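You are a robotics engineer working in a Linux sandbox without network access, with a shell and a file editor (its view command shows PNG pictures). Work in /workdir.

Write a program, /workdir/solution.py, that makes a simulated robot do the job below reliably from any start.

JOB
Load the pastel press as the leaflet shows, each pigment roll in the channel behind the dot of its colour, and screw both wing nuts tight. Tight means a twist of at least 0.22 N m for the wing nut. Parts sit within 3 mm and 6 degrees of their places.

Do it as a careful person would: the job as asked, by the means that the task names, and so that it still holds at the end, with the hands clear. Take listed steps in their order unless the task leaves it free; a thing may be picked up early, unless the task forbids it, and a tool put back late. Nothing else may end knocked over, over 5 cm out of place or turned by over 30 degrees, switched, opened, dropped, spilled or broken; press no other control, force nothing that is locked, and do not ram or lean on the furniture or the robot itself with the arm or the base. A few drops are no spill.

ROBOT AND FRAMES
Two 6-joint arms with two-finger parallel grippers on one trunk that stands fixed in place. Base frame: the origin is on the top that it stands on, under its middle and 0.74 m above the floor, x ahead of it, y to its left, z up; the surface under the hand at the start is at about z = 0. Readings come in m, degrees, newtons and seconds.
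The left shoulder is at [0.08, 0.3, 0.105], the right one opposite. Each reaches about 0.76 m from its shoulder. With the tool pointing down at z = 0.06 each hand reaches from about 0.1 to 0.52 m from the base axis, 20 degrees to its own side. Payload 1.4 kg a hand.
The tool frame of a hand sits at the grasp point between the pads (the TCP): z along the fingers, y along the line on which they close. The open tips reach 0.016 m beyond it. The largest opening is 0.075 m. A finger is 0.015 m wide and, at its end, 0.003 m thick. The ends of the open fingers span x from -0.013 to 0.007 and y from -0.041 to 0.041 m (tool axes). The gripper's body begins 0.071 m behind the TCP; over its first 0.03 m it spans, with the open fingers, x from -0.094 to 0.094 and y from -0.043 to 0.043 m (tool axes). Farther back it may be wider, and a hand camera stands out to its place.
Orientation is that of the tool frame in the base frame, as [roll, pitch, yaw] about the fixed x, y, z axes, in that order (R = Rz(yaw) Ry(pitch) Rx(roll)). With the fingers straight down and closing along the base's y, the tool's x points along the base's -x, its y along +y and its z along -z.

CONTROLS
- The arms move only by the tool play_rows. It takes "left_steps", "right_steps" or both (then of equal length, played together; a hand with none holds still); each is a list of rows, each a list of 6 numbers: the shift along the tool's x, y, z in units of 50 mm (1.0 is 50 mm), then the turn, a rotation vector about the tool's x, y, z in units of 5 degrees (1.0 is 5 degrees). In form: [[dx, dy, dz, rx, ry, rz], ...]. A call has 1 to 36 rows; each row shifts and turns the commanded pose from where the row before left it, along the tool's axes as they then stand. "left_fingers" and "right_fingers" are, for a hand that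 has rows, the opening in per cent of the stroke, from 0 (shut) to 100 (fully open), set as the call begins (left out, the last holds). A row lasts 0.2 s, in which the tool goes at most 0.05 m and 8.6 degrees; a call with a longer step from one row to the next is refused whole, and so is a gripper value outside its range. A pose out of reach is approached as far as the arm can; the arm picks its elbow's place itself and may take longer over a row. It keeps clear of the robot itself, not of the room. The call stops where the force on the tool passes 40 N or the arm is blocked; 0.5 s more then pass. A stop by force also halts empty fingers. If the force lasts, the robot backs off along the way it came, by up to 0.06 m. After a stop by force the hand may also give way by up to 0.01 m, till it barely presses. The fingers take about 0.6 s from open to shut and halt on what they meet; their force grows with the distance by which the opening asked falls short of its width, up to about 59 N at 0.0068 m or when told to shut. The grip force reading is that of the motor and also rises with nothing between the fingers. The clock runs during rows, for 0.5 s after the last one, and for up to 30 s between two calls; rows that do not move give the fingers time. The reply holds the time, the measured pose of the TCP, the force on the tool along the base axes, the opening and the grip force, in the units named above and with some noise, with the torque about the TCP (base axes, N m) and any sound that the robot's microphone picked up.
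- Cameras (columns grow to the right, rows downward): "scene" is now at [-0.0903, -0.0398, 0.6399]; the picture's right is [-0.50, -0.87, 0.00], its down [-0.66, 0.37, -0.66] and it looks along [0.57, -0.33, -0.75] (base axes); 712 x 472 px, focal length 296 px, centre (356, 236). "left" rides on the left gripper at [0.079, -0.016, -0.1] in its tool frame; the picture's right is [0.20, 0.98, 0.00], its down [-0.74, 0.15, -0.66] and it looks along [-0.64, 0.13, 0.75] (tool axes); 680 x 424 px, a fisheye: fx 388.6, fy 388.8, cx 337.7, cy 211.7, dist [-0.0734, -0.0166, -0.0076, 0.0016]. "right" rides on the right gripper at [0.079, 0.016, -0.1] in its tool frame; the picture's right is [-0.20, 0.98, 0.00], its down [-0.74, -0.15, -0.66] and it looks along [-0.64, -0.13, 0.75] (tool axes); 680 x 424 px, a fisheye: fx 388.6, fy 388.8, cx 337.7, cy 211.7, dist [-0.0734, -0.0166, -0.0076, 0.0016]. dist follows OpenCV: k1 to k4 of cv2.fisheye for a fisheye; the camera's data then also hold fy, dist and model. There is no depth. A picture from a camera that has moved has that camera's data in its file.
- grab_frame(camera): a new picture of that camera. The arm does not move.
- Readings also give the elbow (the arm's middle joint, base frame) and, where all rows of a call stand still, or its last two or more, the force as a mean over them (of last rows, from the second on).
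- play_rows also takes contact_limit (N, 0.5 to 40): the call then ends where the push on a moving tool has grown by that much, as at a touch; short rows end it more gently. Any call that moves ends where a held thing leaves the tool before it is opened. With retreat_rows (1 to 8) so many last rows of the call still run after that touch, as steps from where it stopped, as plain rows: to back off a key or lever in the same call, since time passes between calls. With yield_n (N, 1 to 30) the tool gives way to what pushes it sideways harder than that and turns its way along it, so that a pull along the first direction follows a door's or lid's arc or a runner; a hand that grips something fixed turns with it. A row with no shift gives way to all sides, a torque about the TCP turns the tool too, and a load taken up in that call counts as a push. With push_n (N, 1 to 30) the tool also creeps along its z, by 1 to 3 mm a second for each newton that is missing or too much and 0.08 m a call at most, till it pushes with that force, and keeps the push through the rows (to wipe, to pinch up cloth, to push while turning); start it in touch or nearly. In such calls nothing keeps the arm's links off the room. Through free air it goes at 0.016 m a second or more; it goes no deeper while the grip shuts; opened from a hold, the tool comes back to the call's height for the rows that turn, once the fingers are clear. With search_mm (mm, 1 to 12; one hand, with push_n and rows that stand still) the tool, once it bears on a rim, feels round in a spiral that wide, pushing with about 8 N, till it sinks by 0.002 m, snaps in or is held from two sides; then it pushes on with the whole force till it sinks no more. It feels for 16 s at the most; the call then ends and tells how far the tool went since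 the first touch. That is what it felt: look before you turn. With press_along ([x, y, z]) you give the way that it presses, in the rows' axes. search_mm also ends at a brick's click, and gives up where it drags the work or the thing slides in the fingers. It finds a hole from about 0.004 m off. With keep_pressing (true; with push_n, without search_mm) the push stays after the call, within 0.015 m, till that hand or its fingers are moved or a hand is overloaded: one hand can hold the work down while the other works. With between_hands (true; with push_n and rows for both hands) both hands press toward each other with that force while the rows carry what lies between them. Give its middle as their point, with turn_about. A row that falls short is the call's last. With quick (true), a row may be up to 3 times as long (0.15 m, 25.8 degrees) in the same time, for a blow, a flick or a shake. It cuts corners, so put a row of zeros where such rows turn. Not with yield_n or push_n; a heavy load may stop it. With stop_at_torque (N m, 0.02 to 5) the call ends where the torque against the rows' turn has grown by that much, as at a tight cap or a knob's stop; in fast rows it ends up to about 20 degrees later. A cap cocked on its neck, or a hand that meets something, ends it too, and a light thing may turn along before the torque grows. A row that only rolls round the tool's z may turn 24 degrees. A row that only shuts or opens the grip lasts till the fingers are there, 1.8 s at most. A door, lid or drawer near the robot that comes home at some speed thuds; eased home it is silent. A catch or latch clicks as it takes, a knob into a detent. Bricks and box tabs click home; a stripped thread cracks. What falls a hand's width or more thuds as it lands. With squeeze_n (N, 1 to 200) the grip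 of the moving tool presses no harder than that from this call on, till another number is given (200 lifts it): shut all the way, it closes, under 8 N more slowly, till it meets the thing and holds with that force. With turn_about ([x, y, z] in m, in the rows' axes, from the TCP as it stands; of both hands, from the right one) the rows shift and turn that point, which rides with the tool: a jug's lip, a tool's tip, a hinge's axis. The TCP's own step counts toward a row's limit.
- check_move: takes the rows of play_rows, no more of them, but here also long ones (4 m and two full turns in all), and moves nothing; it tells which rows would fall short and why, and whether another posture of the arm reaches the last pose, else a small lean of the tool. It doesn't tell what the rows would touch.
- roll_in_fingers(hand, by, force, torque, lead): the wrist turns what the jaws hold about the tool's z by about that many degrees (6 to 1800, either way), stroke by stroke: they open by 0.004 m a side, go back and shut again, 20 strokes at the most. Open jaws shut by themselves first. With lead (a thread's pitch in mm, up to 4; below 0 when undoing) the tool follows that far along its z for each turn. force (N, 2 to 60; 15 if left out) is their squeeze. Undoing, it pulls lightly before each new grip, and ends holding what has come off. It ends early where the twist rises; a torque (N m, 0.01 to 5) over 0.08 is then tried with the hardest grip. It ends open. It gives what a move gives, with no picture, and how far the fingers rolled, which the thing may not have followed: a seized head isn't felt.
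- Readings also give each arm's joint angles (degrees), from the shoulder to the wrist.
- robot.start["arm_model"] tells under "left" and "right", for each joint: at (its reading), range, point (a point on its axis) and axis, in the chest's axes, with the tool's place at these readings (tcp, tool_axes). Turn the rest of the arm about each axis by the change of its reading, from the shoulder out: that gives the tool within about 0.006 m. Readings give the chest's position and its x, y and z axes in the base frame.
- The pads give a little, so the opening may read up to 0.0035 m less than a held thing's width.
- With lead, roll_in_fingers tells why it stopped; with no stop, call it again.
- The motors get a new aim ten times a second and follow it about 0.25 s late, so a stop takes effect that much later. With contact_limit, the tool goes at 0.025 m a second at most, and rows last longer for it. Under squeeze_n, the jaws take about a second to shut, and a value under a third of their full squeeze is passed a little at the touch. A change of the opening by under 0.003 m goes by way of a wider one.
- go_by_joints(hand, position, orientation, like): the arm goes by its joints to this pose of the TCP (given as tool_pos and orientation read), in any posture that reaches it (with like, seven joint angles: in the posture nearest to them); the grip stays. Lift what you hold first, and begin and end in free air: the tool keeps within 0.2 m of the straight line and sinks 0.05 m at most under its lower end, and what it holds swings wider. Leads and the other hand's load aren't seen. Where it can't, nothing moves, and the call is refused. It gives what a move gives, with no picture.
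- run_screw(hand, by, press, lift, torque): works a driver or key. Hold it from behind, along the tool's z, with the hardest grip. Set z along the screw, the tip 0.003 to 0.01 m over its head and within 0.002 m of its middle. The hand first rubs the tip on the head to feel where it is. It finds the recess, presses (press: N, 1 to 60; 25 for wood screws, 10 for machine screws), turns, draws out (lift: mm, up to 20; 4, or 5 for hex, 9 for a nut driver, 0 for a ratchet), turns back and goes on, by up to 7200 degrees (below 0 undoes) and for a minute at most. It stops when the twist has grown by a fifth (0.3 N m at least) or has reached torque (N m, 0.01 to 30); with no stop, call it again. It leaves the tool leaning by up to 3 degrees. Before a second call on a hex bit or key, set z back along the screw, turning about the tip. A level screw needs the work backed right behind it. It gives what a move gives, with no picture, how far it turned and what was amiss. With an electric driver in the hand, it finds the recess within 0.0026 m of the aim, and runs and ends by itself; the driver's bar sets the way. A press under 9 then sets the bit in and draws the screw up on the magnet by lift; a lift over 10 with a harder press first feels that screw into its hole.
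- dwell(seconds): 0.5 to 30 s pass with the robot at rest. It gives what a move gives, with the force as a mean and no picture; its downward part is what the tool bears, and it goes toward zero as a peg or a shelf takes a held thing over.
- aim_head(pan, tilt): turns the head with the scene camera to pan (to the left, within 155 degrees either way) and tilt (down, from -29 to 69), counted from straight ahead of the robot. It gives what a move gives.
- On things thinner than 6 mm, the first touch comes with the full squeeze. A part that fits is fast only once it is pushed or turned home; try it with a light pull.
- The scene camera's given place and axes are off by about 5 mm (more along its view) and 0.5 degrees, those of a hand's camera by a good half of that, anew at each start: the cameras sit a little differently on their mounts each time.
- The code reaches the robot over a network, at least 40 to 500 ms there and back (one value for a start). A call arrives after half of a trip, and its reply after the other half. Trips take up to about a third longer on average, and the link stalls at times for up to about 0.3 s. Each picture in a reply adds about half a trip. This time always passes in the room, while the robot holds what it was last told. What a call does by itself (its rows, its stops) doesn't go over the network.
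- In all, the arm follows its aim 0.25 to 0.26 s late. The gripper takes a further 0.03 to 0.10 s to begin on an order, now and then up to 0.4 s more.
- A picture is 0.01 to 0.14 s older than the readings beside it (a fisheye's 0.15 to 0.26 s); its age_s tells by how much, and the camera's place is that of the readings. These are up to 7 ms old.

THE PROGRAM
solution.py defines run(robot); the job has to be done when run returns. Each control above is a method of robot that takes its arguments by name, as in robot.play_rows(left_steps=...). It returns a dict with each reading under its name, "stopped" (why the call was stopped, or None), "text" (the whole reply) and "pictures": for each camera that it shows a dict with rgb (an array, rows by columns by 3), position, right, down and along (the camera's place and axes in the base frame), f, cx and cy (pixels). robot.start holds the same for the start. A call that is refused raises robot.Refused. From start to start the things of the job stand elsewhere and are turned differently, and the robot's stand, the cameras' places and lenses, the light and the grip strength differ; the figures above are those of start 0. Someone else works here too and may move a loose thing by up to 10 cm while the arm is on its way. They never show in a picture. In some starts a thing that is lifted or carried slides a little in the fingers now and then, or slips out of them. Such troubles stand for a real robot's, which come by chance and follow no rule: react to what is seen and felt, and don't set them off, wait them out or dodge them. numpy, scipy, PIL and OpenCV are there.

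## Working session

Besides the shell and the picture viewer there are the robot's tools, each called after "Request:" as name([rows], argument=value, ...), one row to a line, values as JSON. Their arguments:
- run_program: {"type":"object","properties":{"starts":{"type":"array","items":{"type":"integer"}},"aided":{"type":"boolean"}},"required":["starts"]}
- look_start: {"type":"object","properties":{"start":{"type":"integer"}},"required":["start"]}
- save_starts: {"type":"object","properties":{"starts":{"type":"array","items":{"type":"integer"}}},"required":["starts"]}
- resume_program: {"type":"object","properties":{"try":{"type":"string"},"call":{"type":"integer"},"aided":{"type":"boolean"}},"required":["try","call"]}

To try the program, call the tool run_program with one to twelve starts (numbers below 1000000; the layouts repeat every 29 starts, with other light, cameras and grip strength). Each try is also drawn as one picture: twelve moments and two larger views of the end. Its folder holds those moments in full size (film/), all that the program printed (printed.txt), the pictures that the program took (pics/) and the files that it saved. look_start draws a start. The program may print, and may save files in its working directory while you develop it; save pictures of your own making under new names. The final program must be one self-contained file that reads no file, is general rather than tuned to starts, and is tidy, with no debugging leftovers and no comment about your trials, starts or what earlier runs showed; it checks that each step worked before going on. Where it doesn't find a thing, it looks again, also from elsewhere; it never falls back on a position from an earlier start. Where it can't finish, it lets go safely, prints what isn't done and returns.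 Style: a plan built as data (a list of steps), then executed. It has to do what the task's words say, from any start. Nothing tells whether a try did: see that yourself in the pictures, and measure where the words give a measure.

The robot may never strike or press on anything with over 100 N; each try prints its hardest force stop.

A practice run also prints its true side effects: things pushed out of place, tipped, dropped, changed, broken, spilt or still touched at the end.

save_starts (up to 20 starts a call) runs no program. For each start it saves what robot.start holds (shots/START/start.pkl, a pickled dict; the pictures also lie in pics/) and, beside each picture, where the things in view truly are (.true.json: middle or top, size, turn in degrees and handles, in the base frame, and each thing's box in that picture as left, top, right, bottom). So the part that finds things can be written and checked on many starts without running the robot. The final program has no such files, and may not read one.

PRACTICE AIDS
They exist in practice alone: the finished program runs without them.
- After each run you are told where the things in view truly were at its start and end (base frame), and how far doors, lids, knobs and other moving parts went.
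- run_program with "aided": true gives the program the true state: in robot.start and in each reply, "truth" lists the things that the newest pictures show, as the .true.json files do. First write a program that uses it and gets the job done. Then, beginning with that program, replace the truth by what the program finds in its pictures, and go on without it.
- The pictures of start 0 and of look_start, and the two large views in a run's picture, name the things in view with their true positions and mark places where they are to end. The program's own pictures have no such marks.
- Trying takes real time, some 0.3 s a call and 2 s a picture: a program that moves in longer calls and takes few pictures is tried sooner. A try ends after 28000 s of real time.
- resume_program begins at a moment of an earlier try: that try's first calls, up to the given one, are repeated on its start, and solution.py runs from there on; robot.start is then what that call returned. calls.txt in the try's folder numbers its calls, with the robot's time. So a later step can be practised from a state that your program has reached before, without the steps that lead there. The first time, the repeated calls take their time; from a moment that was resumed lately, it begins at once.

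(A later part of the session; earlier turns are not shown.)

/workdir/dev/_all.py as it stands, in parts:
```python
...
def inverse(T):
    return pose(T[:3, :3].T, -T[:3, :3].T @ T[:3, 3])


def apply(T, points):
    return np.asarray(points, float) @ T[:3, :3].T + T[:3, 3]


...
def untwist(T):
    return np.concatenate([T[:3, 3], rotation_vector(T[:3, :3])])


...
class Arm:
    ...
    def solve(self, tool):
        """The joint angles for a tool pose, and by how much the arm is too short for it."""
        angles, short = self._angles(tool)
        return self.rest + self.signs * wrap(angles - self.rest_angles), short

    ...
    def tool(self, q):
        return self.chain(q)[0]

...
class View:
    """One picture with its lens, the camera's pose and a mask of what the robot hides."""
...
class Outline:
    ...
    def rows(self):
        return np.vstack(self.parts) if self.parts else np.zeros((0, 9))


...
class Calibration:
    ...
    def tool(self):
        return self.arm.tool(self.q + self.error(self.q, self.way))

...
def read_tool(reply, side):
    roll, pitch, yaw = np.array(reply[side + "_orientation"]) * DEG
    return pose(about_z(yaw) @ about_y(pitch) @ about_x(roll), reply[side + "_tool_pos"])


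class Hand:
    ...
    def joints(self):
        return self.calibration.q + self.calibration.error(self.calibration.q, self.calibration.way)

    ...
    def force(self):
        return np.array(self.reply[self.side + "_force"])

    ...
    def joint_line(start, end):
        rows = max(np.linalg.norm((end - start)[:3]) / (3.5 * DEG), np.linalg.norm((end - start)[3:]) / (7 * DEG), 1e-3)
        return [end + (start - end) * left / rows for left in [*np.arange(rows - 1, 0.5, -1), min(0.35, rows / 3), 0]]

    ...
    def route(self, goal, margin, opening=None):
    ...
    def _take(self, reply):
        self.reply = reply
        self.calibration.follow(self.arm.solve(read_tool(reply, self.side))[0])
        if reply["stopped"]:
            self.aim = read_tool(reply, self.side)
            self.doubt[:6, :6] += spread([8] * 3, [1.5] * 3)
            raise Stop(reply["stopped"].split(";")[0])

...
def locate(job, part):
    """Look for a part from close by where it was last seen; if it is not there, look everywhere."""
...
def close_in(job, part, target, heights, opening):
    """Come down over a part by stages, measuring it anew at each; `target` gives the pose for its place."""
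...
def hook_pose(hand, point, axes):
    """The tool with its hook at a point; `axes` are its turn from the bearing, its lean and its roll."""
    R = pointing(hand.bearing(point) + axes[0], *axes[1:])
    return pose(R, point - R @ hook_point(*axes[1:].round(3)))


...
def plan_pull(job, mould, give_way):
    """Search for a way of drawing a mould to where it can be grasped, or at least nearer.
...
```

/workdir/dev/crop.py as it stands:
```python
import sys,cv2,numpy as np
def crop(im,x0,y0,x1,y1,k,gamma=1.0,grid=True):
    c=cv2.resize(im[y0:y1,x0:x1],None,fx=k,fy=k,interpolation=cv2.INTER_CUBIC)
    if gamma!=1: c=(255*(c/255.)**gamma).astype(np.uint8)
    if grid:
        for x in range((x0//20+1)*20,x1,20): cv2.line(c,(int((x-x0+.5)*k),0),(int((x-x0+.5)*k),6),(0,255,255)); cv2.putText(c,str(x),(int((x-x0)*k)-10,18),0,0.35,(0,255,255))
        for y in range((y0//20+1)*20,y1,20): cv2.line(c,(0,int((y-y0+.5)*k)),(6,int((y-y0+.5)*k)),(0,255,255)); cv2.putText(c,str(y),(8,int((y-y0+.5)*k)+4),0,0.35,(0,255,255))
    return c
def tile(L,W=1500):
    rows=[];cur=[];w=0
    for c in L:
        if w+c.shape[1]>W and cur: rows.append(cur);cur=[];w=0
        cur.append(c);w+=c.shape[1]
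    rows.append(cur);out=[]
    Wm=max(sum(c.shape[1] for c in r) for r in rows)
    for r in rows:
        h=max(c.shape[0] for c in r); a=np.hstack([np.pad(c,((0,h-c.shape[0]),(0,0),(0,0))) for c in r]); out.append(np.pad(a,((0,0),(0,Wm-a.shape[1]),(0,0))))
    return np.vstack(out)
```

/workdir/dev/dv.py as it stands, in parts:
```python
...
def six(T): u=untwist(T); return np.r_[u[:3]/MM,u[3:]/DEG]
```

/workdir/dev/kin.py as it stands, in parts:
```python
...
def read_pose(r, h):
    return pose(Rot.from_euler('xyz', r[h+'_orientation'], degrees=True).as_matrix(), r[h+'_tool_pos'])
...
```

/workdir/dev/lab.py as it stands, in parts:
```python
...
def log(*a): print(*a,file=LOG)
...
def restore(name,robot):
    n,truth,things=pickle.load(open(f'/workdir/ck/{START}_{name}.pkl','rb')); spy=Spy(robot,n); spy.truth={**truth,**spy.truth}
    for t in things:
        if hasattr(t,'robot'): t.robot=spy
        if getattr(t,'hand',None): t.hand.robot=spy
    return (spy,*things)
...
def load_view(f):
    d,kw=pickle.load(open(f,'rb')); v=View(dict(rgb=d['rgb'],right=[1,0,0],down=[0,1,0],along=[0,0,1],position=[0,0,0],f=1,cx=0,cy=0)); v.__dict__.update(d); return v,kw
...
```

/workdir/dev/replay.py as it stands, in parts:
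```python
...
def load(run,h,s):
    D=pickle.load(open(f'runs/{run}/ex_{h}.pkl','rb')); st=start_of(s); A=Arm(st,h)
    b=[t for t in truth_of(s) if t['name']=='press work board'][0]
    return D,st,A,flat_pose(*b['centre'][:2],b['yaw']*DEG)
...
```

```bash
cd /workdir; grep  " fix \|found\|survey\| cal" runs/035_start209/log.txt | cut -c1-150 | head -60; cat dev/dbg.py; ls runs/035_start209/dbg | tr '\n' ' '
```

```text
STEP 2 calibrate the hand cpu 7
19   fix share 0.91 n 276 by=[-11.7  -0.7  11.   -2.5   3.7  -2.1]
19 cal fixed=1.
21   fix share 0.91 n 276 by=[ 3.  -1.7  0.6 -0.5  0.1 -0. ]
21 cal fixed=2.
23   fix share 0.92 n 289 by=[-1.1  1.  -0.2 -0.1 -0.2 -0.1]
23 cal fixed=3.
25   fix share 0.93 n 215 by=[ 0.1  0.4  0.7  0.   0.  -0.2]
25 cal fixed=4.
27   fix share 0.89 n 261 by=[ 0.3 -0.  -0.1  0.1  0.1  0.2]
27 cal fixed=5.
29   fix share 0.89 n 269 by=[ 0.3 -0.3  0.6 -0.   0.1 -0.1]
31   fix share 0.00 n 0 by=[0. 0. 0. 0. 0. 0.]
31 survey
31 found lower mould share 0.77 n 128 true=[-7.6  3.   1.1]
31 found upper mould share 0.72 n 190 true=[-3.   3.3  2.8]
33   fix share 0.87 n 280 by=[-0.1 -2.7  1.8 -0.3  0.1 -0.1]
33 survey
33 found red roll share 0.71 n 73 true=[-3.9 -0.1  4.9]
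33 found yellow roll share 0.91 n 75 true=[-1.6 -2.   5. ]
33 found blue roll share 0.96 n 73 true=[-2.9 -1.1  5.3]
33 found first wing nut share 0.93 n 80 true=[-7.  -2.8  5.8]
33 found second wing nut share 0.93 n 62 true=[-3.9 -4.8  5. ]
36   fix share 0.00 n 0 by=[0. 0. 0. 0. 0. 0.]
38   fix share 0.00 n 0 by=[0. 0. 0. 0. 0. 0.]
42   fix share 0.00 n 0 by=[0. 0. 0. 0. 0. 0.]
44   fix share 0.00 n 0 by=[0. 0. 0. 0. 0. 0.]
46   fix share 0.00 n 0 by=[0. 0. 0. 0. 0. 0.]
48   fix share 0.00 n 0 by=[0. 0. 0. 0. 0. 0.]
53   fix share 0.00 n 0 by=[0. 0. 0. 0. 0. 0.]
55   fix share 0.92 n 58 by=[-2.5 -2.2  0.3 -0.2  0.3 -0.1]
55 survey
55 found lower mould share 0.72 n 142 true=[ 1.1 -1.3  1.9]
57   fix share 0.00 n 0 by=[0. 0. 0. 0. 0. 0.]
59   fix share 0.00 n 0 by=[0. 0. 0. 0. 0. 0.]
62   fix share 0.00 n 0 by=[0. 0. 0. 0. 0. 0.]
64   fix share 0.00 n 0 by=[0. 0. 0. 0. 0. 0.]
66   fix share 0.00 n 0 by=[0. 0. 0. 0. 0. 0.]
68   fix share 0.00 n 0 by=[0. 0. 0. 0. 0. 0.]
import sys,glob,cv2,numpy as np
sys.path.insert(0,'/workdir/dev')
from crop import tile
# dbg.py glob scale [x0 y0 x1 y1 in original px]
fs=sum([sorted(glob.glob(g)) for g in sys.argv[1].split(',')],[]); k=float(sys.argv[2]); L=[]
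for f in fs:
    im=cv2.imread(f); s=im.shape[1]/680
    if len(sys.argv)>3: x0,y0,x1,y1=[int(float(a)*s) for a in sys.argv[3:7]]; im=im[y0:y1,x0:x1]
    im=cv2.resize(im,None,fx=k/s,fy=k/s,interpolation=cv2.INTER_AREA if k<s else cv2.INTER_CUBIC); cv2.putText(im,f.split('start')[-1].replace('/dbg','').replace('/pics','')[:-4],(3,im.shape[0]-5),0,.45,(0,255,255),1); L.append(im)
cv2.imwrite('/workdir/v/a.png',tile(L,1900))
0004leaflet.jpg 0008leaflet.jpg 0011leaflet.jpg 0014leaflet.jpg 0017leaflet.jpg 0019cal.jpg 0021cal.jpg 0023cal.jpg 0025cal.jpg 0027cal.jpg 0031found_lower_mould.jpg 0031found_upper_mould.jpg 0031survey.jpg 0033found_blue_roll.jpg 0033found_first_wing_nut.jpg 0033found_red_roll.jpg 0033found_second_wing_nut.jpg 0033found_yellow_roll.jpg 0033survey.jpg 0036track_lower_mould.jpg 0038track_lower_mould.jpg 0042track_lower_mould.jpg 0044track_lower_mould.jpg 0046track_lower_mould.jpg 0048track_lower_mould.jpg 0053track_lower_mould.jpg 0055found_lower_mould.jpg 0055survey.jpg 0057track_lower_mould.jpg 0059track_lower_mould.jpg 0062track_lower_mould.jpg 0064track_lower_mould.jpg 0066track_lower_mould.jpg 0068track_lower_mould.jpg 
```

```bash
cd /workdir; head -12 runs/035_start209/log.txt | cut -c1-200; sed -n 28,42p runs/035_start209/calls.txt | cut -c1-200; ls runs/035_start209 runs/035_start209/film; python - <<'EOF'
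import sys; sys.path.insert(0,'dev')
from lab import *
r,job=restore('../ck035/x',None) if 0 else (None,None)
n,truth,(job,)=pickle.load(open('ck035/209_s5.pkl','rb')); cal=job.hand.calibration; arm=job.hand.arm
print(cal.state[:30].reshape(5,6)/DEG, cal.state[30:33]/MM)
for c in (29,31,33,36,38,42,44,46,48,53,55,57,59,62,64):
    try: v,kw=load_view(f'runs/035_start209/views/{c:04d}.pkl')
    except: continue
    T=v.read_pose@inverse(cal.mount); q,s=arm.solve(T); print(c,T[:3,3],q/DEG,s,six(inverse(v.read_pose)@v.pose))
EOF
```

```text
STEP 0 find the press cpu 0
STEP 1 find the leaflet cpu 1
4 leaflet share 0.99 n 106
4 perch options=[-3. -2. -1.  0. -1. -2. -3.]
8 leaflet share 0.78 n 79
8 perch options=[-3. -2. -1.  0. -1. -2. -3.]
11 leaflet share 0.99 n 50
11 perch options=[-3. -2. -1.  0. -1. -2. -3.]
14 leaflet share 0.79 n 90
14 perch options=[-3. -2. -1.  0. -1. -2. -3.]
17 leaflet share 0.38 n 180
STEP 2 calibrate the hand cpu 7
28 62.5 s play_rows
29 62.7 s grab_frame
30 67.5 s play_rows
31 67.7 s grab_frame
32 77.3 s play_rows
33 77.5 s grab_frame
34 89.5 s play_rows
35 91.0 s play_rows
36 91.1 s grab_frame
37 95.1 s play_rows
38 95.2 s grab_frame
39 96.6 s play_rows
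40 100.2 s play_rows
41 102.3 s play_rows
42 102.5 s grab_frame
runs/035_start209:
calls.txt
dbg
film
film.png
log.txt
pics
printed.txt
solution.py
views

runs/035_start209/film:
00_0s.png
01_4s.png
02_21s.png
03_27s.png
04_37s.png
05_52s.png
06_77s.png
07_95s.png
08_114s.png
09_126s.png
10_153s.png
11_170s.png
[[ 0.01  0.09  0.6   3.74 -0.68 -2.46]
 [ 0.01 -0.    0.11  0.   -0.01  0.07]
 [ 0.    0.01  0.09  0.1   0.01  0.  ]
 [-0.14 -0.03 -0.03 -0.04 -0.03 -0.08]
 [ 0.    0.02  0.05  0.05 -0.03  0.01]] [-1.87  3.32  6.27]
31 [ 0.54 -0.43  0.14] [-14.94  41.6   45.27  68.65  91.96   5.57] 0.0 [-5.45 -6.63 -5.93  4.57  1.69 -2.54]
33 [ 0.2  -0.15  0.15] [ 46.24 -18.63 112.9   71.71  91.4    9.28] 0.0 [-5.33 -5.59 -5.75  4.62  0.99 -2.51]
36 [ 0.68 -0.42  0.09] [-10.92  57.91  34.47  42.92  92.15   3.76] 0.0 [-3.63 -7.67 -8.7   4.77  1.53 -2.17]
38 [ 0.73 -0.42  0.07] [-10.02  66.16  29.74  29.17  90.67   2.37] 0.0 [-4.57 -1.88 -5.68  3.63  1.41 -1.91]
42 [ 0.67 -0.42  0.08] [-10.66  60.61  31.06  46.94  92.18   4.01] 0.0 [-3.5  -6.39 -6.65  4.4   1.69 -2.27]
44 [ 0.73 -0.41  0.07] [ -8.12  64.65  32.24  28.65  91.77 -16.18] 0.0 [-1.44 -7.13 -8.78  4.52  2.47 -1.14]
46 [ 0.74 -0.42  0.07] [-9.94 67.14 28.88 27.02 90.67  2.4 ] 0.0 [-3.22 -6.99 -9.36  4.77  1.61 -2.16]
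48 [ 0.75 -0.42  0.06] [-10.07  68.04  29.99  24.05  90.82   2.63] 0.0 [-3.3  -6.85 -9.3   4.7   1.67 -2.18]
53 [ 0.67 -0.41  0.14] [-9.75 49.35 42.96 39.15 92.35  4.46] 0.0 [-5.38 -4.21 -6.22  4.17  1.47 -2.22]
55 [ 0.53 -0.47  0.14] [-21.34  41.53  44.74  69.46  80.7  -24.3 ] 0.0 [ 2.86 -7.75 -5.79  4.64  2.59 -0.09]
57 [ 0.64 -0.47  0.12] [-19.71  51.06  42.1   44.43  70.41 -23.26] 0.0 [ 2.13 -8.32 -8.3   4.36  1.76  0.4 ]
59 [ 0.75 -0.42  0.11] [-9.88 64.35 29.3  24.95 90.83  2.51] 0.0 [-5.48 -2.98 -6.68  4.11  1.54 -2.14]
62 [ 0.67 -0.42  0.09] [-10.8   59.    33.4   44.46  91.9    3.9 ] 0.0 [-4.36 -8.64 -9.19  5.11  1.75 -2.39]
64 [ 0.73 -0.41  0.06] [ -6.58  65.49  32.78  29.54  93.22 -30.59] 0.0 [ 0.78 -7.11 -7.48  4.21  3.38 -0.58]
```

View /workdir/runs/035_start209/film.png

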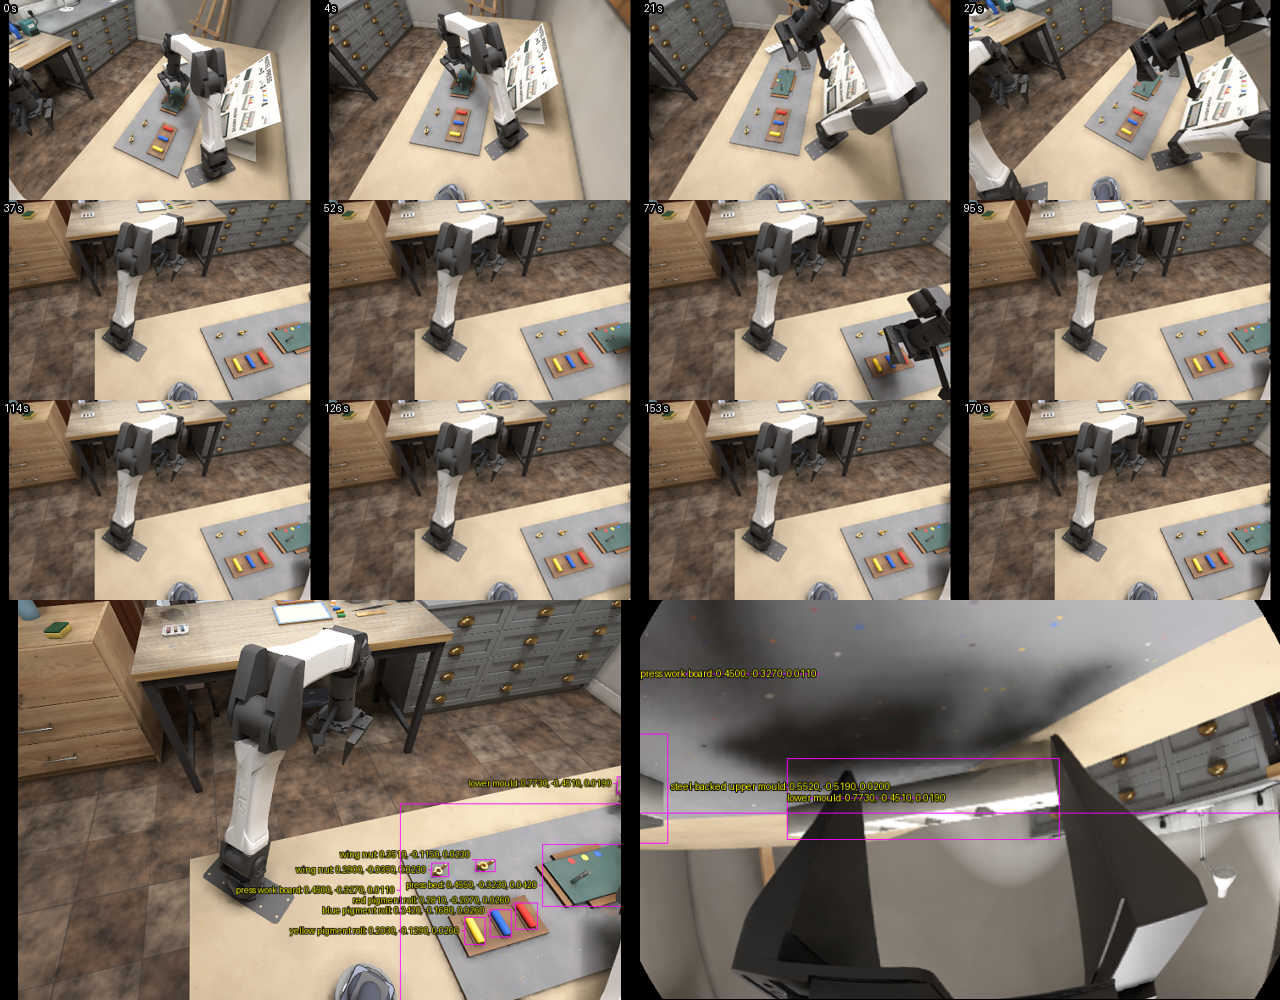

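```bash
cd /workdir; grep CHECKPOINT runs/035_start209/log.txt; cat > solution.py <<'EOF'
import sys; sys.path.insert(0,'/workdir/dev')
from lab import *
@guarded
def run(robot):
    robot,job=restore('s5',robot); hand=job.hand
    look=hand.look
    def slow():
        log('reply',hand.reply['right_tool_pos'],hand.reply['right_orientation'],hand.reply['right_joint angles'],hand.force(),'aim',hand.aim[:3,3],hand.arm.solve(hand.aim)[0]/DEG)
        for k in range(4):
            r=robot.grab_frame(camera='right'); log('   ',r['time_s'],r['right_tool_pos'],r['right_orientation'],r['right_joint angles'],r['right_force'])
        for k in range(2):
            r=robot.dwell(seconds=1.); log('   ',r['time_s'],r['right_tool_pos'],r['right_orientation'],r['right_joint angles'],r['right_force'])
        hand._take(r)
        return look()
    hand.look=slow
    robot.aim_head(pan=-30.,tilt=35.)
    locate(job,job.lower)
    hook,steps=plan_pull(job,job.lower,.025)
    close_in(job,job.lower,lambda p:hook_pose(hand,apply(p,hook),steps[0][1]),(.045,),0)
    robot.grab_frame(camera='scene')
EOF
```

```text
CHECKPOINT s5 33
```

Request:
resume_program(try="035_start209", call=33, aided=true)

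```text
start 209: the program ran to its end; ended at 89 s after 4 calls; force stops 0; side effects: none; picture: runs/036_start209/film.png
truly, at the start (base frame, m): lower mould middle [0.767, -0.455, 0.019], turned -83.0 degrees; steel-backed upper mould middle [0.552, -0.519, 0.02], turned 159.0 degrees; blue pigment roll middle [0.242, -0.168, 0.026], turned 135.0 degrees; yellow pigment roll middle [0.203, -0.129, 0.026], turned 135.0 degrees; red pigment roll middle [0.281, -0.207, 0.026], turned 135.0 degrees; wing nut middle [0.351, -0.115, 0.023], turned 135.0 degrees; wing nut middle [0.29, -0.035, 0.023], turned -29.0 degrees; press bed middle [0.455, -0.323, 0.042], turned 135.0 degrees; press work board middle [0.45, -0.327, 0.011], turned 135.0 degrees; leaflet middle [0.242, -0.561, 0.133], turned 138.0 degrees
truly, at the end (base frame, m): lower mould middle [0.767, -0.455, 0.019], turned -83.0 degrees; steel-backed upper mould middle [0.552, -0.519, 0.02], turned 159.0 degrees; blue pigment roll middle [0.242, -0.168, 0.026], turned 135.0 degrees; yellow pigment roll middle [0.203, -0.129, 0.026], turned 135.0 degrees; red pigment roll middle [0.281, -0.207, 0.026], turned 135.0 degrees; wing nut middle [0.351, -0.115, 0.023], turned 135.0 degrees; wing nut middle [0.29, -0.035, 0.023], turned -29.0 degrees; press bed middle [0.455, -0.323, 0.042], turned 135.0 degrees; press work board middle [0.45, -0.327, 0.011], turned 135.0 degrees; leaflet middle [0.242, -0.561, 0.133], turned 138.0 degrees
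FAILED KeyError 'time_s'
```

```bash
cd /workdir; cut -c1-220 runs/036_start209/log.txt
```

```text
reply [0.6768, -0.4229, 0.0981] [178.1, 45.1, 163.6] [-11.1, 57.6, 0.0, 34.1, 43.2, 91.8, 3.7] [-7.   2.5 -1.4] aim [ 0.68 -0.42  0.09] [-11.12  57.77  34.46  42.94  92.03   3.74]
Traceback (most recent call last):
  File "/workdir/dev/lab.py", line 67, in run
    try: f(robot)
         ~^^^^^^^
  File "solution.py", line 17, in run
    locate(job,job.lower)
    ~~~~~~^^^^^^^^^^^^^^^
  File "/workdir/dev/_all.py", line 1601, in locate
    view = look_at(job, apply(job.place(part), part.middle), 0.21, turn)
  File "/workdir/dev/_all.py", line 1575, in look_at
    return job.look()
           ~~~~~~~~^^
  File "/workdir/dev/_all.py", line 1423, in look
    view = self.hand.look()
  File "solution.py", line 10, in slow
    r=robot.grab_frame(camera='right'); log('   ',r['time_s'],r['right_tool_pos'],r['right_orientation'],r['right_joint angles'],r['right_force'])
                                                  ~^^^^^^^^^^
KeyError: 'time_s'
```

```bash
cd /workdir; python - <<'EOF'
s=open('solution.py').read()
s=s.replace("""r=robot.grab_frame(camera='right'); log('   ',r['time_s'],r['right_tool_pos'],r['right_orientation'],r['right_joint angles'],r['right_force'])""","""r=robot.grab_frame(camera='right'); v=View(r['pictures']['right']); T=v.read_pose@inverse(hand.calibration.mount); log('   pic',T[:3,3]/MM,hand.arm.solve(T)[0]/DEG,r['pictures']['right'].get('age_s'),list(r))""")
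s=s.replace("r['time_s'],","")
open('solution.py','w').write(s)
EOF
```

```text
(no output)
```

Request:
resume_program(try="035_start209", call=33, aided=true)

```text
start 209: the program ran to its end; ended at 102 s after 19 calls; force stops 0; side effects: none; picture: runs/037_start209/film.png
truly, at the start (base frame, m): lower mould middle [0.767, -0.455, 0.019], turned -83.0 degrees; steel-backed upper mould middle [0.552, -0.519, 0.02], turned 159.0 degrees; blue pigment roll middle [0.242, -0.168, 0.026], turned 135.0 degrees; yellow pigment roll middle [0.203, -0.129, 0.026], turned 135.0 degrees; red pigment roll middle [0.281, -0.207, 0.026], turned 135.0 degrees; wing nut middle [0.351, -0.115, 0.023], turned 135.0 degrees; wing nut middle [0.29, -0.035, 0.023], turned -29.0 degrees; press bed middle [0.455, -0.323, 0.042], turned 135.0 degrees; press work board middle [0.45, -0.327, 0.011], turned 135.0 degrees; leaflet middle [0.242, -0.561, 0.133], turned 138.0 degrees
truly, at the end (base frame, m): lower mould middle [0.767, -0.455, 0.019], turned -83.0 degrees; steel-backed upper mould middle [0.552, -0.519, 0.02], turned 159.0 degrees; blue pigment roll middle [0.242, -0.168, 0.026], turned 135.0 degrees; yellow pigment roll middle [0.203, -0.129, 0.026], turned 135.0 degrees; red pigment roll middle [0.281, -0.207, 0.026], turned 135.0 degrees; wing nut middle [0.351, -0.115, 0.023], turned 135.0 degrees; wing nut middle [0.29, -0.035, 0.023], turned -29.0 degrees; press bed middle [0.455, -0.323, 0.042], turned 135.0 degrees; press work board middle [0.45, -0.327, 0.011], turned 135.0 degrees
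```

```bash
cd /workdir; cut -c1-220 runs/037_start209/log.txt
```

```text
reply [0.6765, -0.4222, 0.0835] [178.5, 43.7, 163.9] [-10.9, 59.1, 0.0, 34.0, 43.3, 92.1, 3.8] [ 4.5 -0.2  0.5] aim [ 0.68 -0.42  0.09] [-11.04  58.72  33.69  42.92  92.19   3.71]
   pic [ 676.57 -421.82   82.54] [-10.88  58.8   34.75  42.77  92.14   3.82] 0.244 ['stopped', 'text', 'taken', 'truth', 'pictures']
   pic [ 676.57 -421.82   82.54] [-10.88  58.8   34.75  42.77  92.15   3.81] 0.227 ['stopped', 'text', 'taken', 'truth', 'pictures']
   pic [ 676.57 -421.82   82.54] [-10.88  58.8   34.75  42.77  92.15   3.81] 0.234 ['stopped', 'text', 'taken', 'truth', 'pictures']
   pic [ 676.57 -421.82   82.54] [-10.88  58.8   34.75  42.77  92.15   3.82] 0.251 ['stopped', 'text', 'taken', 'truth', 'pictures']
    [0.6765, -0.4223, 0.0834] [178.5, 43.7, 163.9] [-10.9, 59.1, 0.0, 34.0, 43.3, 92.1, 3.8] [2.8, -0.2, 1.1]
    [0.6764, -0.4223, 0.0835] [178.5, 43.7, 163.9] [-10.9, 59.0, 0.0, 34.0, 43.3, 92.1, 3.8] [3.3, -0.8, 0.0]
43   fix share 0.00 n 0 by=[0. 0. 0. 0. 0. 0.]
43 track lower mould share 0.83 n 225 by=[ 3.7 -0.5  6.3  0.4 -1.   1.2] true=[-7.7 -0.6 -5.2]
43 pull plan seen=17. solved=1. hook=[34. 18. 18.] axes=[ 0. 55.  0.] steps=6.
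reply [0.7384, -0.4217, 0.0966] [176.8, 58.1, 165.3] [-10.2, 65.7, 0.0, 27.2, 28.9, 90.6, 2.4] [-6.1  0.4 -2.1] aim [ 0.74 -0.42  0.11] [-10.18  65.33  27.02  28.26  90.57   2.31]
   pic [ 738.03 -421.37   94.37] [-10.17  65.12  28.88  28.    90.58   2.38] 0.22 ['stopped', 'text', 'taken', 'truth', 'pictures']
   pic [ 736.3  -420.97   88.56] [-10.17  65.19  29.48  28.15  90.55   2.39] 0.227 ['stopped', 'text', 'taken', 'truth', 'pictures']
   pic [ 736.3  -420.97   88.56] [-10.17  65.19  29.48  28.15  90.55   2.38] 0.244 ['stopped', 'text', 'taken', 'truth', 'pictures']
   pic [ 736.31 -420.97   88.55] [-10.17  65.2   29.47  28.16  90.55   2.38] 0.237 ['stopped', 'text', 'taken', 'truth', 'pictures']
    [0.7361, -0.4214, 0.0895] [176.9, 57.1, 165.5] [-10.2, 65.4, 0.0, 28.9, 28.6, 90.5, 2.3] [-9.5, 0.6, -3.2]
    [0.7361, -0.4213, 0.0894] [176.9, 57.1, 165.5] [-10.2, 65.4, 0.0, 28.9, 28.6, 90.5, 2.3] [-9.8, 1.3, -3.5]
51   fix share 0.00 n 0 by=[0. 0. 0. 0. 0. 0.]
51 track lower mould share 0.81 n 306 by=[-2.  -6.9  2.   0.2 -0.1  0. ] true=[-14.8   0.6  -7.3]
```

```bash
cd /workdir; cat > solution.py <<'EOF'
import sys; sys.path.insert(0,'/workdir/dev')
from lab import *
@guarded
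def run(robot):
    robot,job=restore('s5',robot); hand=job.hand
    def watch(tag):
        r=hand.reply; log(tag,'reply',np.array(r['right_tool_pos'])/MM,r['right_joint angles'],hand.force(),'aim',hand.aim[:3,3]/MM,hand.arm.solve(hand.aim)[0]/DEG)
        for k in range(5):
            r=robot.grab_frame(camera='right'); v=View(r['pictures']['right']); T=v.read_pose@inverse(hand.calibration.mount); log('   pic',r['taken'],T[:3,3]/MM,hand.arm.solve(T)[0]/DEG)
        r=robot.dwell(seconds=.5); log('   ',np.array(r['right_tool_pos'])/MM,r['right_joint angles'],r['right_force']); hand._take(r)
    play=robot.r.play_rows
    hand._learn=lambda *a:None
    q=np.array([-10,45,60,45,90,3])*DEG
    hand.run(hand.route(q,.02)); watch('a'); log(hand.reply['text'])
    for d in ([0,8,-15,0,0,0],[0,8,-15,0,0,0],[0,-3,0,0,0,0],[0,3,0,0,0,0],[0,0,0,-15,0,0],[0,3,-8,0,0,0]):
        q=q+np.array(d)*DEG; hand.run(hand.joint_line(hand.joints(),q)); watch(str(d))
EOF
```

```text
(no output)
```

Request:
resume_program(try="035_start209", call=33, aided=true)

```text
start 209: the program ran to its end; ended at 112 s after 43 calls; force stops 1, the hardest at 40 N; side effects: none; picture: runs/038_start209/film.png
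truly, at the start (base frame, m): lower mould middle [0.767, -0.455, 0.019], turned -83.0 degrees; steel-backed upper mould middle [0.552, -0.519, 0.02], turned 159.0 degrees; blue pigment roll middle [0.242, -0.168, 0.026], turned 135.0 degrees; yellow pigment roll middle [0.203, -0.129, 0.026], turned 135.0 degrees; red pigment roll middle [0.281, -0.207, 0.026], turned 135.0 degrees; wing nut middle [0.351, -0.115, 0.023], turned 135.0 degrees; wing nut middle [0.29, -0.035, 0.023], turned -29.0 degrees; press bed middle [0.455, -0.323, 0.042], turned 135.0 degrees; press work board middle [0.45, -0.327, 0.011], turned 135.0 degrees; leaflet middle [0.242, -0.561, 0.133], turned 138.0 degrees
truly, at the end (base frame, m): lower mould middle [0.767, -0.455, 0.019], turned -83.0 degrees; steel-backed upper mould middle [0.552, -0.519, 0.02], turned 159.0 degrees; blue pigment roll middle [0.242, -0.168, 0.026], turned 135.0 degrees; yellow pigment roll middle [0.203, -0.129, 0.026], turned 135.0 degrees; red pigment roll middle [0.281, -0.207, 0.026], turned 135.0 degrees; wing nut middle [0.351, -0.115, 0.023], turned 135.0 degrees; wing nut middle [0.29, -0.035, 0.023], turned -29.0 degrees; press bed middle [0.455, -0.323, 0.042], turned 135.0 degrees; press work board middle [0.45, -0.327, 0.011], turned 135.0 degrees
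FAILED Stop stopped in row 5 (right hand): the force on the tool passed its limit at 40 N (the readings are from after the stop)
```

```bash
cd /workdir; cut -c1-220 runs/038_start209/log.txt; cat runs/038_start209/calls.txt | grep -v grab | tail -16
```

```text
a reply [ 614.5 -394.5   71.1] [-10.0, 45.1, 0.0, 58.4, 41.1, 90.3, 5.3] [ 1.5 -0.2  0.9] aim [ 612.07 -396.89   67.3 ] [-10.2   45.05  59.16  40.98  90.59   5.29]
   pic  [ 614.56 -393.86   70.23] [-9.93 45.05 58.71 40.94 90.36  5.38]
   pic  [ 614.56 -393.86   70.12] [-9.93 45.06 58.72 40.93 90.36  5.38]
   pic  [ 614.56 -393.86   70.12] [-9.93 45.06 58.72 40.93 90.36  5.38]
   pic  [ 614.55 -393.86   70.11] [-9.93 45.06 58.71 40.94 90.36  5.38]
   pic  [ 614.55 -393.86   70.11] [-9.93 45.06 58.71 40.94 90.36  5.38]
    [ 614.3 -394.4   70.1] [-10.0, 45.1, 0.0, 58.6, 41.1, 90.3, 5.3] [1.9, -0.9, 0.8]
time_s: 87.5
left_tool_pos: [0.3981, 0.2947, 0.1106]
left_orientation: [-179.4, -0.3, -179.8]
left_force: [0.8, 0.0, 1.1]
left_mean force: [0.06, -0.26, 0.07]
left_ft_torque: [0.02, 0.04, 0.02]
left_opening: 0.0751
left_gripper_force: 0.1
left_joint angles: [0.5, 25.0, 0.0, 77.3, 78.0, 89.4, 0.7]
left_elbow: [0.1902, 0.3008, 0.3459]
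right_tool_pos: [0.6143, -0.3944, 0.0701]
right_orientation: [176.6, 35.1, 163.5]
right_force: [1.9, -0.9, 0.8]
right_mean force: [2.05, 0.03, 0.88]
right_ft_torque: [0.03, 0.01, -0.03]
right_opening: 0.075
right_gripper_force: 0.1
right_joint angles: [-10.0, 45.1, 0.0, 58.6, 41.1, 90.3, 5.3]
right_elbow: [0.2636, -0.3364, 0.2941]
chest position: [0.0002, 0.0, 0.105]
chest axes: [[1.0, 0.0, 0.0], [0.0, 1.0, 0.0], [0.0, 0.0, 1.0]]
head pan, tilt: [30.1, 51.9]
[0, 8, -15, 0, 0, 0] reply [ 661.  -403.8   87.3] [-10.0, 53.4, 0.0, 42.8, 41.9, 90.9, 5.6] [ 2.2 -0.2  1.5] aim [ 658.82 -405.79   82.98] [-10.2   53.07  44.23  41.27  90.81   5.48]
   pic  [ 661.19 -403.33   86.24] [-9.9  53.32 43.24 41.57 90.98  5.69]
   pic  [ 661.19 -403.33   86.13] [-9.9  53.33 43.25 41.56 90.98  5.69]
   pic  [ 661.19 -403.33   86.12] [-9.9  53.33 43.25 41.57 90.98  5.69]
   pic  [ 661.19 -403.33   86.11] [-9.9  53.34 43.24 41.57 90.98  5.69]
   pic  [ 661.19 -403.33   86.11] [-9.9  53.34 43.24 41.57 90.98  5.69]
    [ 661.  -403.8   87. ] [-10.0, 53.4, 0.0, 42.8, 41.9, 90.9, 5.6] [0.7, -0.6, 1.0]
[0, 8, -15, 0, 0, 0] reply [ 695.4 -409.2   85. ] [-10.0, 61.5, 0.0, 30.8, 40.8, 90.6, 5.6] [-1.8  1.1 -0.7] aim [ 698.34 -412.25   99.87] [-10.2   61.07  29.26  41.01  90.57   5.41]
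   pic  [ 695.59 -408.98   84.48] [-9.97 61.09 31.77 40.16 90.58  5.61]
   pic  [ 695.6  -409.06   84.73] [-9.98 61.08 31.76 40.16 90.56  5.6 ]
   pic  [ 695.61 -409.06   84.74] [-9.98 61.06 31.78 40.14 90.56  5.6 ]
   pic  [ 695.61 -409.07   84.76] [-9.98 61.05 31.82 40.12 90.56  5.6 ]
   pic  [ 695.61 -409.06   84.88] [-9.98 61.04 31.81 40.12 90.56  5.6 ]
    [ 695.8 -409.2   86.1] [-10.0, 61.4, 0.0, 30.9, 40.7, 90.5, 5.6] [-0.7, 0.0, -0.9]
[0, -3, 0, 0, 0, 0] reply [ 696.4 -410.6  137.2] [-10.0, 57.2, 0.0, 30.0, 40.8, 91.0, 5.5] [-4.7  0.7 -1.6] aim [ 696.52 -412.56  135.95] [-10.2   57.69  29.27  41.31  90.78   5.41]
   pic  [ 696.82 -410.11  136.37] [-9.92 56.86 30.95 40.18 91.09  5.6 ]
   pic  [ 696.81 -410.12  136.49] [-9.92 56.86 30.93 40.2  91.1   5.6 ]
   pic  [ 696.81 -410.12  136.5 ] [-9.92 56.85 30.94 40.19 91.1   5.61]
   pic  [ 696.81 -410.12  136.51] [-9.92 56.84 30.96 40.18 91.1   5.6 ]
   pic  [ 696.81 -410.12  136.51] [-9.92 56.83 30.97 40.16 91.1   5.61]
    [ 696.6 -410.7  137.8] [-10.0, 57.2, 0.0, 29.9, 40.8, 91.0, 5.5] [-1.9, 0.5, -0.7]
[0, 3, 0, 0, 0, 0] reply [ 689.9 -408.9   63.4] [-10.0, 64.7, 0.0, 27.5, 44.3, 90.5, 5.5] [-5.   0.9 -1.8] aim [ 697.34 -412.05   99.05] [-10.2   61.07  29.26  41.31  90.56   5.39]
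   pic  [ 690.28 -407.66   62.73] [-9.92 64.29 28.6  43.63 90.6   5.53]
   pic  [ 690.29 -407.66   62.88] [-9.92 64.25 28.66 43.59 90.6   5.53]
   pic  [ 690.29 -407.66   62.89] [-9.92 64.23 28.7  43.57 90.6   5.54]
   pic  [ 690.29 -407.66   63.  ] [-9.92 64.24 28.66 43.59 90.6   5.53]
   pic  [ 690.29 -407.66   63.  ] [-9.92 64.23 28.67 43.58 90.6   5.53]
    [ 690.2 -408.1   63.9] [-10.0, 64.5, 0.0, 27.8, 44.1, 90.5, 5.5] [-2.0, 1.3, -2.8]
[0, 0, 0, -15, 0, 0] reply [ 744.9 -418.5  122.3] [-10.0, 64.5, 0.0, 26.5, 27.3, 90.8, 5.6] [ 2.4 -0.7 -0.2] aim [ 741.33 -420.63  148.09] [-10.2   60.69  29.52  25.99  90.78   5.42]
   pic  [ 745.03 -418.38  121.28] [-9.97 64.13 27.42 26.74 90.8   5.6 ]
   pic  [ 745.13 -418.04  121.43] [-9.94 64.13 27.39 26.74 90.82  5.61]
   pic  [ 745.13 -418.05  121.44] [-9.94 64.12 27.41 26.72 90.82  5.61]
   pic  [ 745.13 -418.05  121.55] [-9.94 64.12 27.39 26.74 90.82  5.61]
   pic  [ 745.12 -418.05  121.56] [-9.94 64.11 27.42 26.72 90.82  5.61]
    [ 744.9 -418.5  123.2] [-10.0, 64.3, 0.0, 26.6, 27.2, 90.7, 5.5] [2.3, -1.6, -1.1]
   STOP 76 stopped in row 5 (right hand): the force on the tool passed its limit at 40 N (the readings are from after the stop); the commanded pose is now the measured one
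Traceback (most recent call last):
  File "/workdir/dev/lab.py", line 67, in run
    try: f(robot)
         ~^^^^^^^
  File "solution.py", line 16, in run
    q=q+np.array(d)*DEG; hand.run(hand.joint_line(hand.joints(),q)); watch(str(d))
                         ~~~~~~~~^^^^^^^^^^^^^^^^^^^^^^^^^^^^^^^^^^
  File "/workdir/dev/_all.py", line 1226, in run
    self._play(commands + [commands[-1]] * 2 + [rest + 0.2 * push * self.FRICTION], **options)
    ~~~~~~~~~~^^^^^^^^^^^^^^^^^^^^^^^^^^^^^^^^^^^^^^^^^^^^^^^^^^^^^^^^^^^^^^^^^^^^^^^^^^^^^^^^
  File "/workdir/dev/_all.py", line 1209, in _play
    self._take(self.robot.play_rows(**{self.side + "_steps": rows[first:first + 36]}, **options))
    ~~~~~~~~~~^^^^^^^^^^^^^^^^^^^^^^^^^^^^^^^^^^^^^^^^^^^^^^^^^^^^^^^^^^^^^^^^^^^^^^^^^^^^^^^^^^^
  File "/workdir/dev/_all.py", line 1193, in _take
    raise Stop(reply["stopped"].split(";")[0])
dv.Stop: stopped in row 5 (right hand): the force on the tool passed its limit at 40 N (the readings are from after the stop)

28 62.5 s play_rows
30 67.5 s play_rows
32 77.3 s play_rows
34 85.1 s play_rows
40 87.5 s dwell
41 90.2 s play_rows
47 92.6 s dwell
48 94.9 s play_rows
54 97.3 s dwell
55 98.9 s play_rows
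61 101.4 s dwell
62 103.0 s play_rows
68 105.5 s dwell
69 107.5 s play_rows
75 109.9 s dwell
76 111.6 s play_rows
```

```bash
cd /workdir; cat > solution.py <<'EOF'
import sys; sys.path.insert(0,'/workdir/dev')
from lab import *
@guarded
def run(robot):
    robot,job=restore('s5',robot); hand=job.hand; arm=hand.arm
    hand._learn=lambda *a:None
    raw=robot.r
    def go(q,n,tag):
        q0=arm.solve(hand.aim)[0]; rows=[]
        for k in range(1,n+1):
            T=arm.tool(q0+(q-q0)*k/n); s=untwist(inverse(hand.aim)@T); hand.aim=T; rows.append([float(x) for x in np.r_[s[:3]/.05,s[3:]/(5*DEG)]])
        rows+=[[0.]*6]*2
        c=raw.check_move(right_steps=rows)['text'].replace('\n',' | ')
        t0=hand.reply.get('time_s',0); r=raw.play_rows(right_steps=rows); hand.reply=r
        a=np.array(r['right_joint angles'])[[0,1,3,4,5,6]]
        log(tag,n,'aim',(q/DEG)[1:4],'err',(a-q/DEG)[1:4],'dz',round(r['right_tool_pos'][2]/MM-hand.aim[2,3]/MM,1),hand.force(),r['stopped'],c[:150])
        if r['stopped']: hand.aim=read_tool(r,'right')
    q=np.array([-10,40,55,45,90,3])*DEG
    hand.run(hand.route(q,.02))
    for e in (50,42,36,32,28,24):
        q=np.array([-10,75-e*.72,e,35,90,3])*DEG; go(q,6,f'elbow {e}')
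        for n in (1,1,4,4):
            for s in (3,0)[:1]:
                q=q+np.array([0,3 if q[1]<(76-e*.72)*DEG else -3,0,0,0,0])*DEG; go(q,n,'   ')
EOF
```

```text
(no output)
```

Request:
resume_program(try="035_start209", call=33)

```text
start 209: the program ran to its end; ended at 141 s after 61 calls; force stops 0; side effects: none; picture: runs/039_start209/film.png
truly, at the start (base frame, m): lower mould middle [0.767, -0.455, 0.019], turned -83.0 degrees; steel-backed upper mould middle [0.552, -0.519, 0.02], turned 159.0 degrees; blue pigment roll middle [0.242, -0.168, 0.026], turned 135.0 degrees; yellow pigment roll middle [0.203, -0.129, 0.026], turned 135.0 degrees; red pigment roll middle [0.281, -0.207, 0.026], turned 135.0 degrees; wing nut middle [0.351, -0.115, 0.023], turned 135.0 degrees; wing nut middle [0.29, -0.035, 0.023], turned -29.0 degrees; press bed middle [0.455, -0.323, 0.042], turned 135.0 degrees; press work board middle [0.45, -0.327, 0.011], turned 135.0 degrees; leaflet middle [0.242, -0.561, 0.133], turned 138.0 degrees
truly, at the end (base frame, m): lower mould middle [0.767, -0.455, 0.019], turned -83.0 degrees; steel-backed upper mould middle [0.552, -0.519, 0.02], turned 159.0 degrees; blue pigment roll middle [0.242, -0.168, 0.026], turned 135.0 degrees; yellow pigment roll middle [0.203, -0.129, 0.026], turned 135.0 degrees; red pigment roll middle [0.281, -0.207, 0.026], turned 135.0 degrees; wing nut middle [0.351, -0.115, 0.023], turned 135.0 degrees; wing nut middle [0.29, -0.035, 0.023], turned -29.0 degrees; press bed middle [0.455, -0.323, 0.042], turned 135.0 degrees; press work board middle [0.45, -0.327, 0.011], turned 135.0 degrees
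```

```bash
cd /workdir; cut -c1-260 runs/039_start209/log.txt
```

```text
elbow 50 6 aim [39. 50. 35.] err [ 0.8 -0.2  0.2] dz -6.6 [ 0.9 -0.9 -0.9] None every row is in reach
    1 aim [42. 50. 35.] err [-1.5  0.4 -0.4] dz 13.2 [-0.8  0.3  0.9] None every row is in reach
    1 aim [39. 50. 35.] err [1.4 0.  0.4] dz -16.2 [ 0.9 -0.8  0.2] None every row is in reach
    4 aim [42. 50. 35.] err [-0.9 -0.5 -0.2] dz 13.7 [-0.4  0.2  1.6] None every row is in reach
    4 aim [39. 50. 35.] err [ 2.  -0.9  0.3] dz -15.1 [ 1.  -0.4 -0.6] None every row is in reach
elbow 42 6 aim [44.76 42.   35.  ] err [-0.36 -0.7   0.  ] dz 8.3 [-4.4  0.8 -1.7] None every row is in reach
    1 aim [47.76 42.   35.  ] err [-0.16 -0.6  -0.3 ] dz 6.7 [-0.7  0.2 -0.1] None every row is in reach
    1 aim [44.76 42.   35.  ] err [ 2.44 -1.6   0.6 ] dz -16.7 [ 0.2  0.6 -1.5] None every row is in reach
    4 aim [47.76 42.   35.  ] err [-0.06 -1.7   0.6 ] dz 10.5 [-0.2 -0.6 -0.1] None every row is in reach
    4 aim [44.76 42.   35.  ] err [ 1.74 -0.6   0.4 ] dz -15.4 [ 1.5 -0.4  0.1] None every row is in reach
elbow 36 6 aim [49.08 36.   35.  ] err [-0.58 -0.6   0.4 ] dz 9.3 [-0.5  0.8 -0.2] None every row is in reach
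    1 aim [52.08 36.   35.  ] err [-0.48 -0.6   0.4 ] dz 7.7 [-5.9  1.1 -1.4] None every row is in reach
    1 aim [49.08 36.   35.  ] err [ 2.52 -1.6   1.3 ] dz -20.4 [-0.2 -0.3 -1.6] None every row is in reach
    4 aim [52.08 36.   35.  ] err [ 0.12  0.3  -0.4 ] dz -2.1 [ 0.8 -0.4  1.3] None every row is in reach
    4 aim [49.08 36.   35.  ] err [ 1.62 -1.2   0.8 ] dz -12.0 [ 4.3 -1.1  1.8] None every row is in reach
elbow 32 6 aim [51.96 32.   35.  ] err [-0.86  0.3  -0.2 ] dz 8.0 [-3.5  0.9 -1. ] None every row is in reach
    1 aim [54.96 32.   35.  ] err [ 0.24 -1.6   0.1 ] dz 8.2 [-5.5  1.9 -1.3] None every row is in reach
    1 aim [51.96 32.   35.  ] err [ 1.14  0.6  -0.4 ] dz -15.3 [ 6.4 -1.1  1.4] None every row is in reach
    4 aim [54.96 32.   35.  ] err [-0.56 -0.5  -0.1 ] dz 9.6 [1.2 0.1 1. ] None every row is in reach
    4 aim [51.96 32.   35.  ] err [ 0.54  0.6  -0.2 ] dz -10.5 [ 4.7 -0.2  1.8] None every row is in reach
elbow 28 6 aim [54.84 28.   35.  ] err [-0.24 -1.5   0.4 ] dz 12.0 [-4.8  0.5 -1.4] None every row is in reach
    1 aim [57.84 28.   35.  ] err [-0.64 -0.2   0.  ] dz 8.9 [ 1.8 -0.2  0.7] None every row is in reach
    1 aim [54.84 28.   35.  ] err [ 1.56 -0.6   2.5 ] dz -21.4 [-19.7   4.   -7.8] None every row is in reach
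    4 aim [57.84 28.   35.  ] err [1.56 0.9  5.2 ] dz -40.4 [ 2.  -0.4 -0.5] stopped in row 2 (right hand): the arm was blocked; the commanded pose is now the measured one every row is in reach
    4 aim [54.84 28.   35.  ] err [-1.74  1.8  -2.8 ] dz 15.9 [ 3.5 -0.8  1.9] None every row is in reach
elbow 24 6 aim [57.72 24.   35.  ] err [-4.22  4.2  -3.  ] dz 27.3 [-3.5  0.9 -1.5] None every row is in reach
    1 aim [60.72 24.   35.  ] err [-3.42  3.   -2.9 ] dz 26.3 [-2.6  0.4 -0.2] None every row is in reach
    1 aim [57.72 24.   35.  ] err [-2.02  4.2  -1.4 ] dz -3.8 [-13.    2.6  -6.1] None every row is in reach
    4 aim [60.72 24.   35.  ] err [-1.92  7.1  -0.7 ] dz -29.3 [-29.4   4.9 -11.3] None every row is in reach
    4 aim [57.72 24.   35.  ] err [0.28 5.1  0.3 ] dz -41.5 [ 4.6 -0.6  0.8] None every row is in reach
```

```bash
cd /workdir; grep CHECKPOINT runs/035_start208/log.txt runs/035_start212/log.txt runs/035_start222/log.txt| cut -c1-80; sed -i 's/hand.run(hand.route(q,.02))/hand.run(hand.route(q,.02)); robot.aim_head(pan=-30.,tilt=30.)/' solution.py
```

```text
runs/035_start208/log.txt:CHECKPOINT s5 24
runs/035_start208/log.txt:CHECKPOINT s6 118
runs/035_start208/log.txt:CHECKPOINT s7 141
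runs/035_start208/log.txt:CHECKPOINT s8 163
runs/035_start208/log.txt:CHECKPOINT s9 185
runs/035_start208/log.txt:CHECKPOINT s10 187
runs/035_start208/log.txt:CHECKPOINT s11 230
runs/035_start208/log.txt:CHECKPOINT s12 314
runs/035_start208/log.txt:CHECKPOINT s13 408
runs/035_start208/log.txt:CHECKPOINT s14 414
runs/035_start208/log.txt:CHECKPOINT s15 420
runs/035_start212/log.txt:CHECKPOINT s5 24
runs/035_start212/log.txt:CHECKPOINT s6 49
runs/035_start212/log.txt:CHECKPOINT s7 72
runs/035_start212/log.txt:CHECKPOINT s8 94
runs/035_start212/log.txt:CHECKPOINT s9 116
runs/035_start212/log.txt:CHECKPOINT s10 118
runs/035_start222/log.txt:CHECKPOINT s5 25
runs/035_start222/log.txt:CHECKPOINT s6 71
runs/035_start222/log.txt:CHECKPOINT s7 93
runs/035_start222/log.txt:CHECKPOINT s8 112
runs/035_start222/log.txt:CHECKPOINT s9 132
runs/035_start222/log.txt:CHECKPOINT s10 134
```

Request:
resume_program(try="035_start208", call=24)

```text
start 208: the program ran to its end; ended at 113 s after 62 calls; force stops 0; side effects: none; picture: runs/040_start208/film.png
truly, at the start (base frame, m): lower mould middle [0.771, -0.375, 0.019], turned -57.0 degrees; steel-backed upper mould middle [0.598, -0.501, 0.02], turned 25.0 degrees; blue pigment roll middle [0.242, -0.098, 0.026], turned 135.0 degrees; yellow pigment roll middle [0.203, -0.059, 0.026], turned 135.0 degrees; red pigment roll middle [0.281, -0.136, 0.026], turned 135.0 degrees; wing nut middle [0.337, -0.045, 0.023], turned 153.0 degrees; wing nut middle [0.274, 0.011, 0.023], turned -84.0 degrees; press bed middle [0.455, -0.252, 0.042], turned 135.0 degrees; press work board middle [0.45, -0.257, 0.011], turned 135.0 degrees; leaflet middle [0.275, -0.504, 0.133], turned 128.0 degrees
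truly, at the end (base frame, m): lower mould middle [0.771, -0.375, 0.019], turned -57.0 degrees; steel-backed upper mould middle [0.598, -0.501, 0.02], turned 25.0 degrees; red pigment roll middle [0.281, -0.136, 0.026], turned 135.0 degrees; wing nut middle [0.337, -0.045, 0.023], turned 153.0 degrees; press bed middle [0.455, -0.252, 0.042], turned 135.0 degrees; press work board middle [0.45, -0.257, 0.011], turned 135.0 degrees
```

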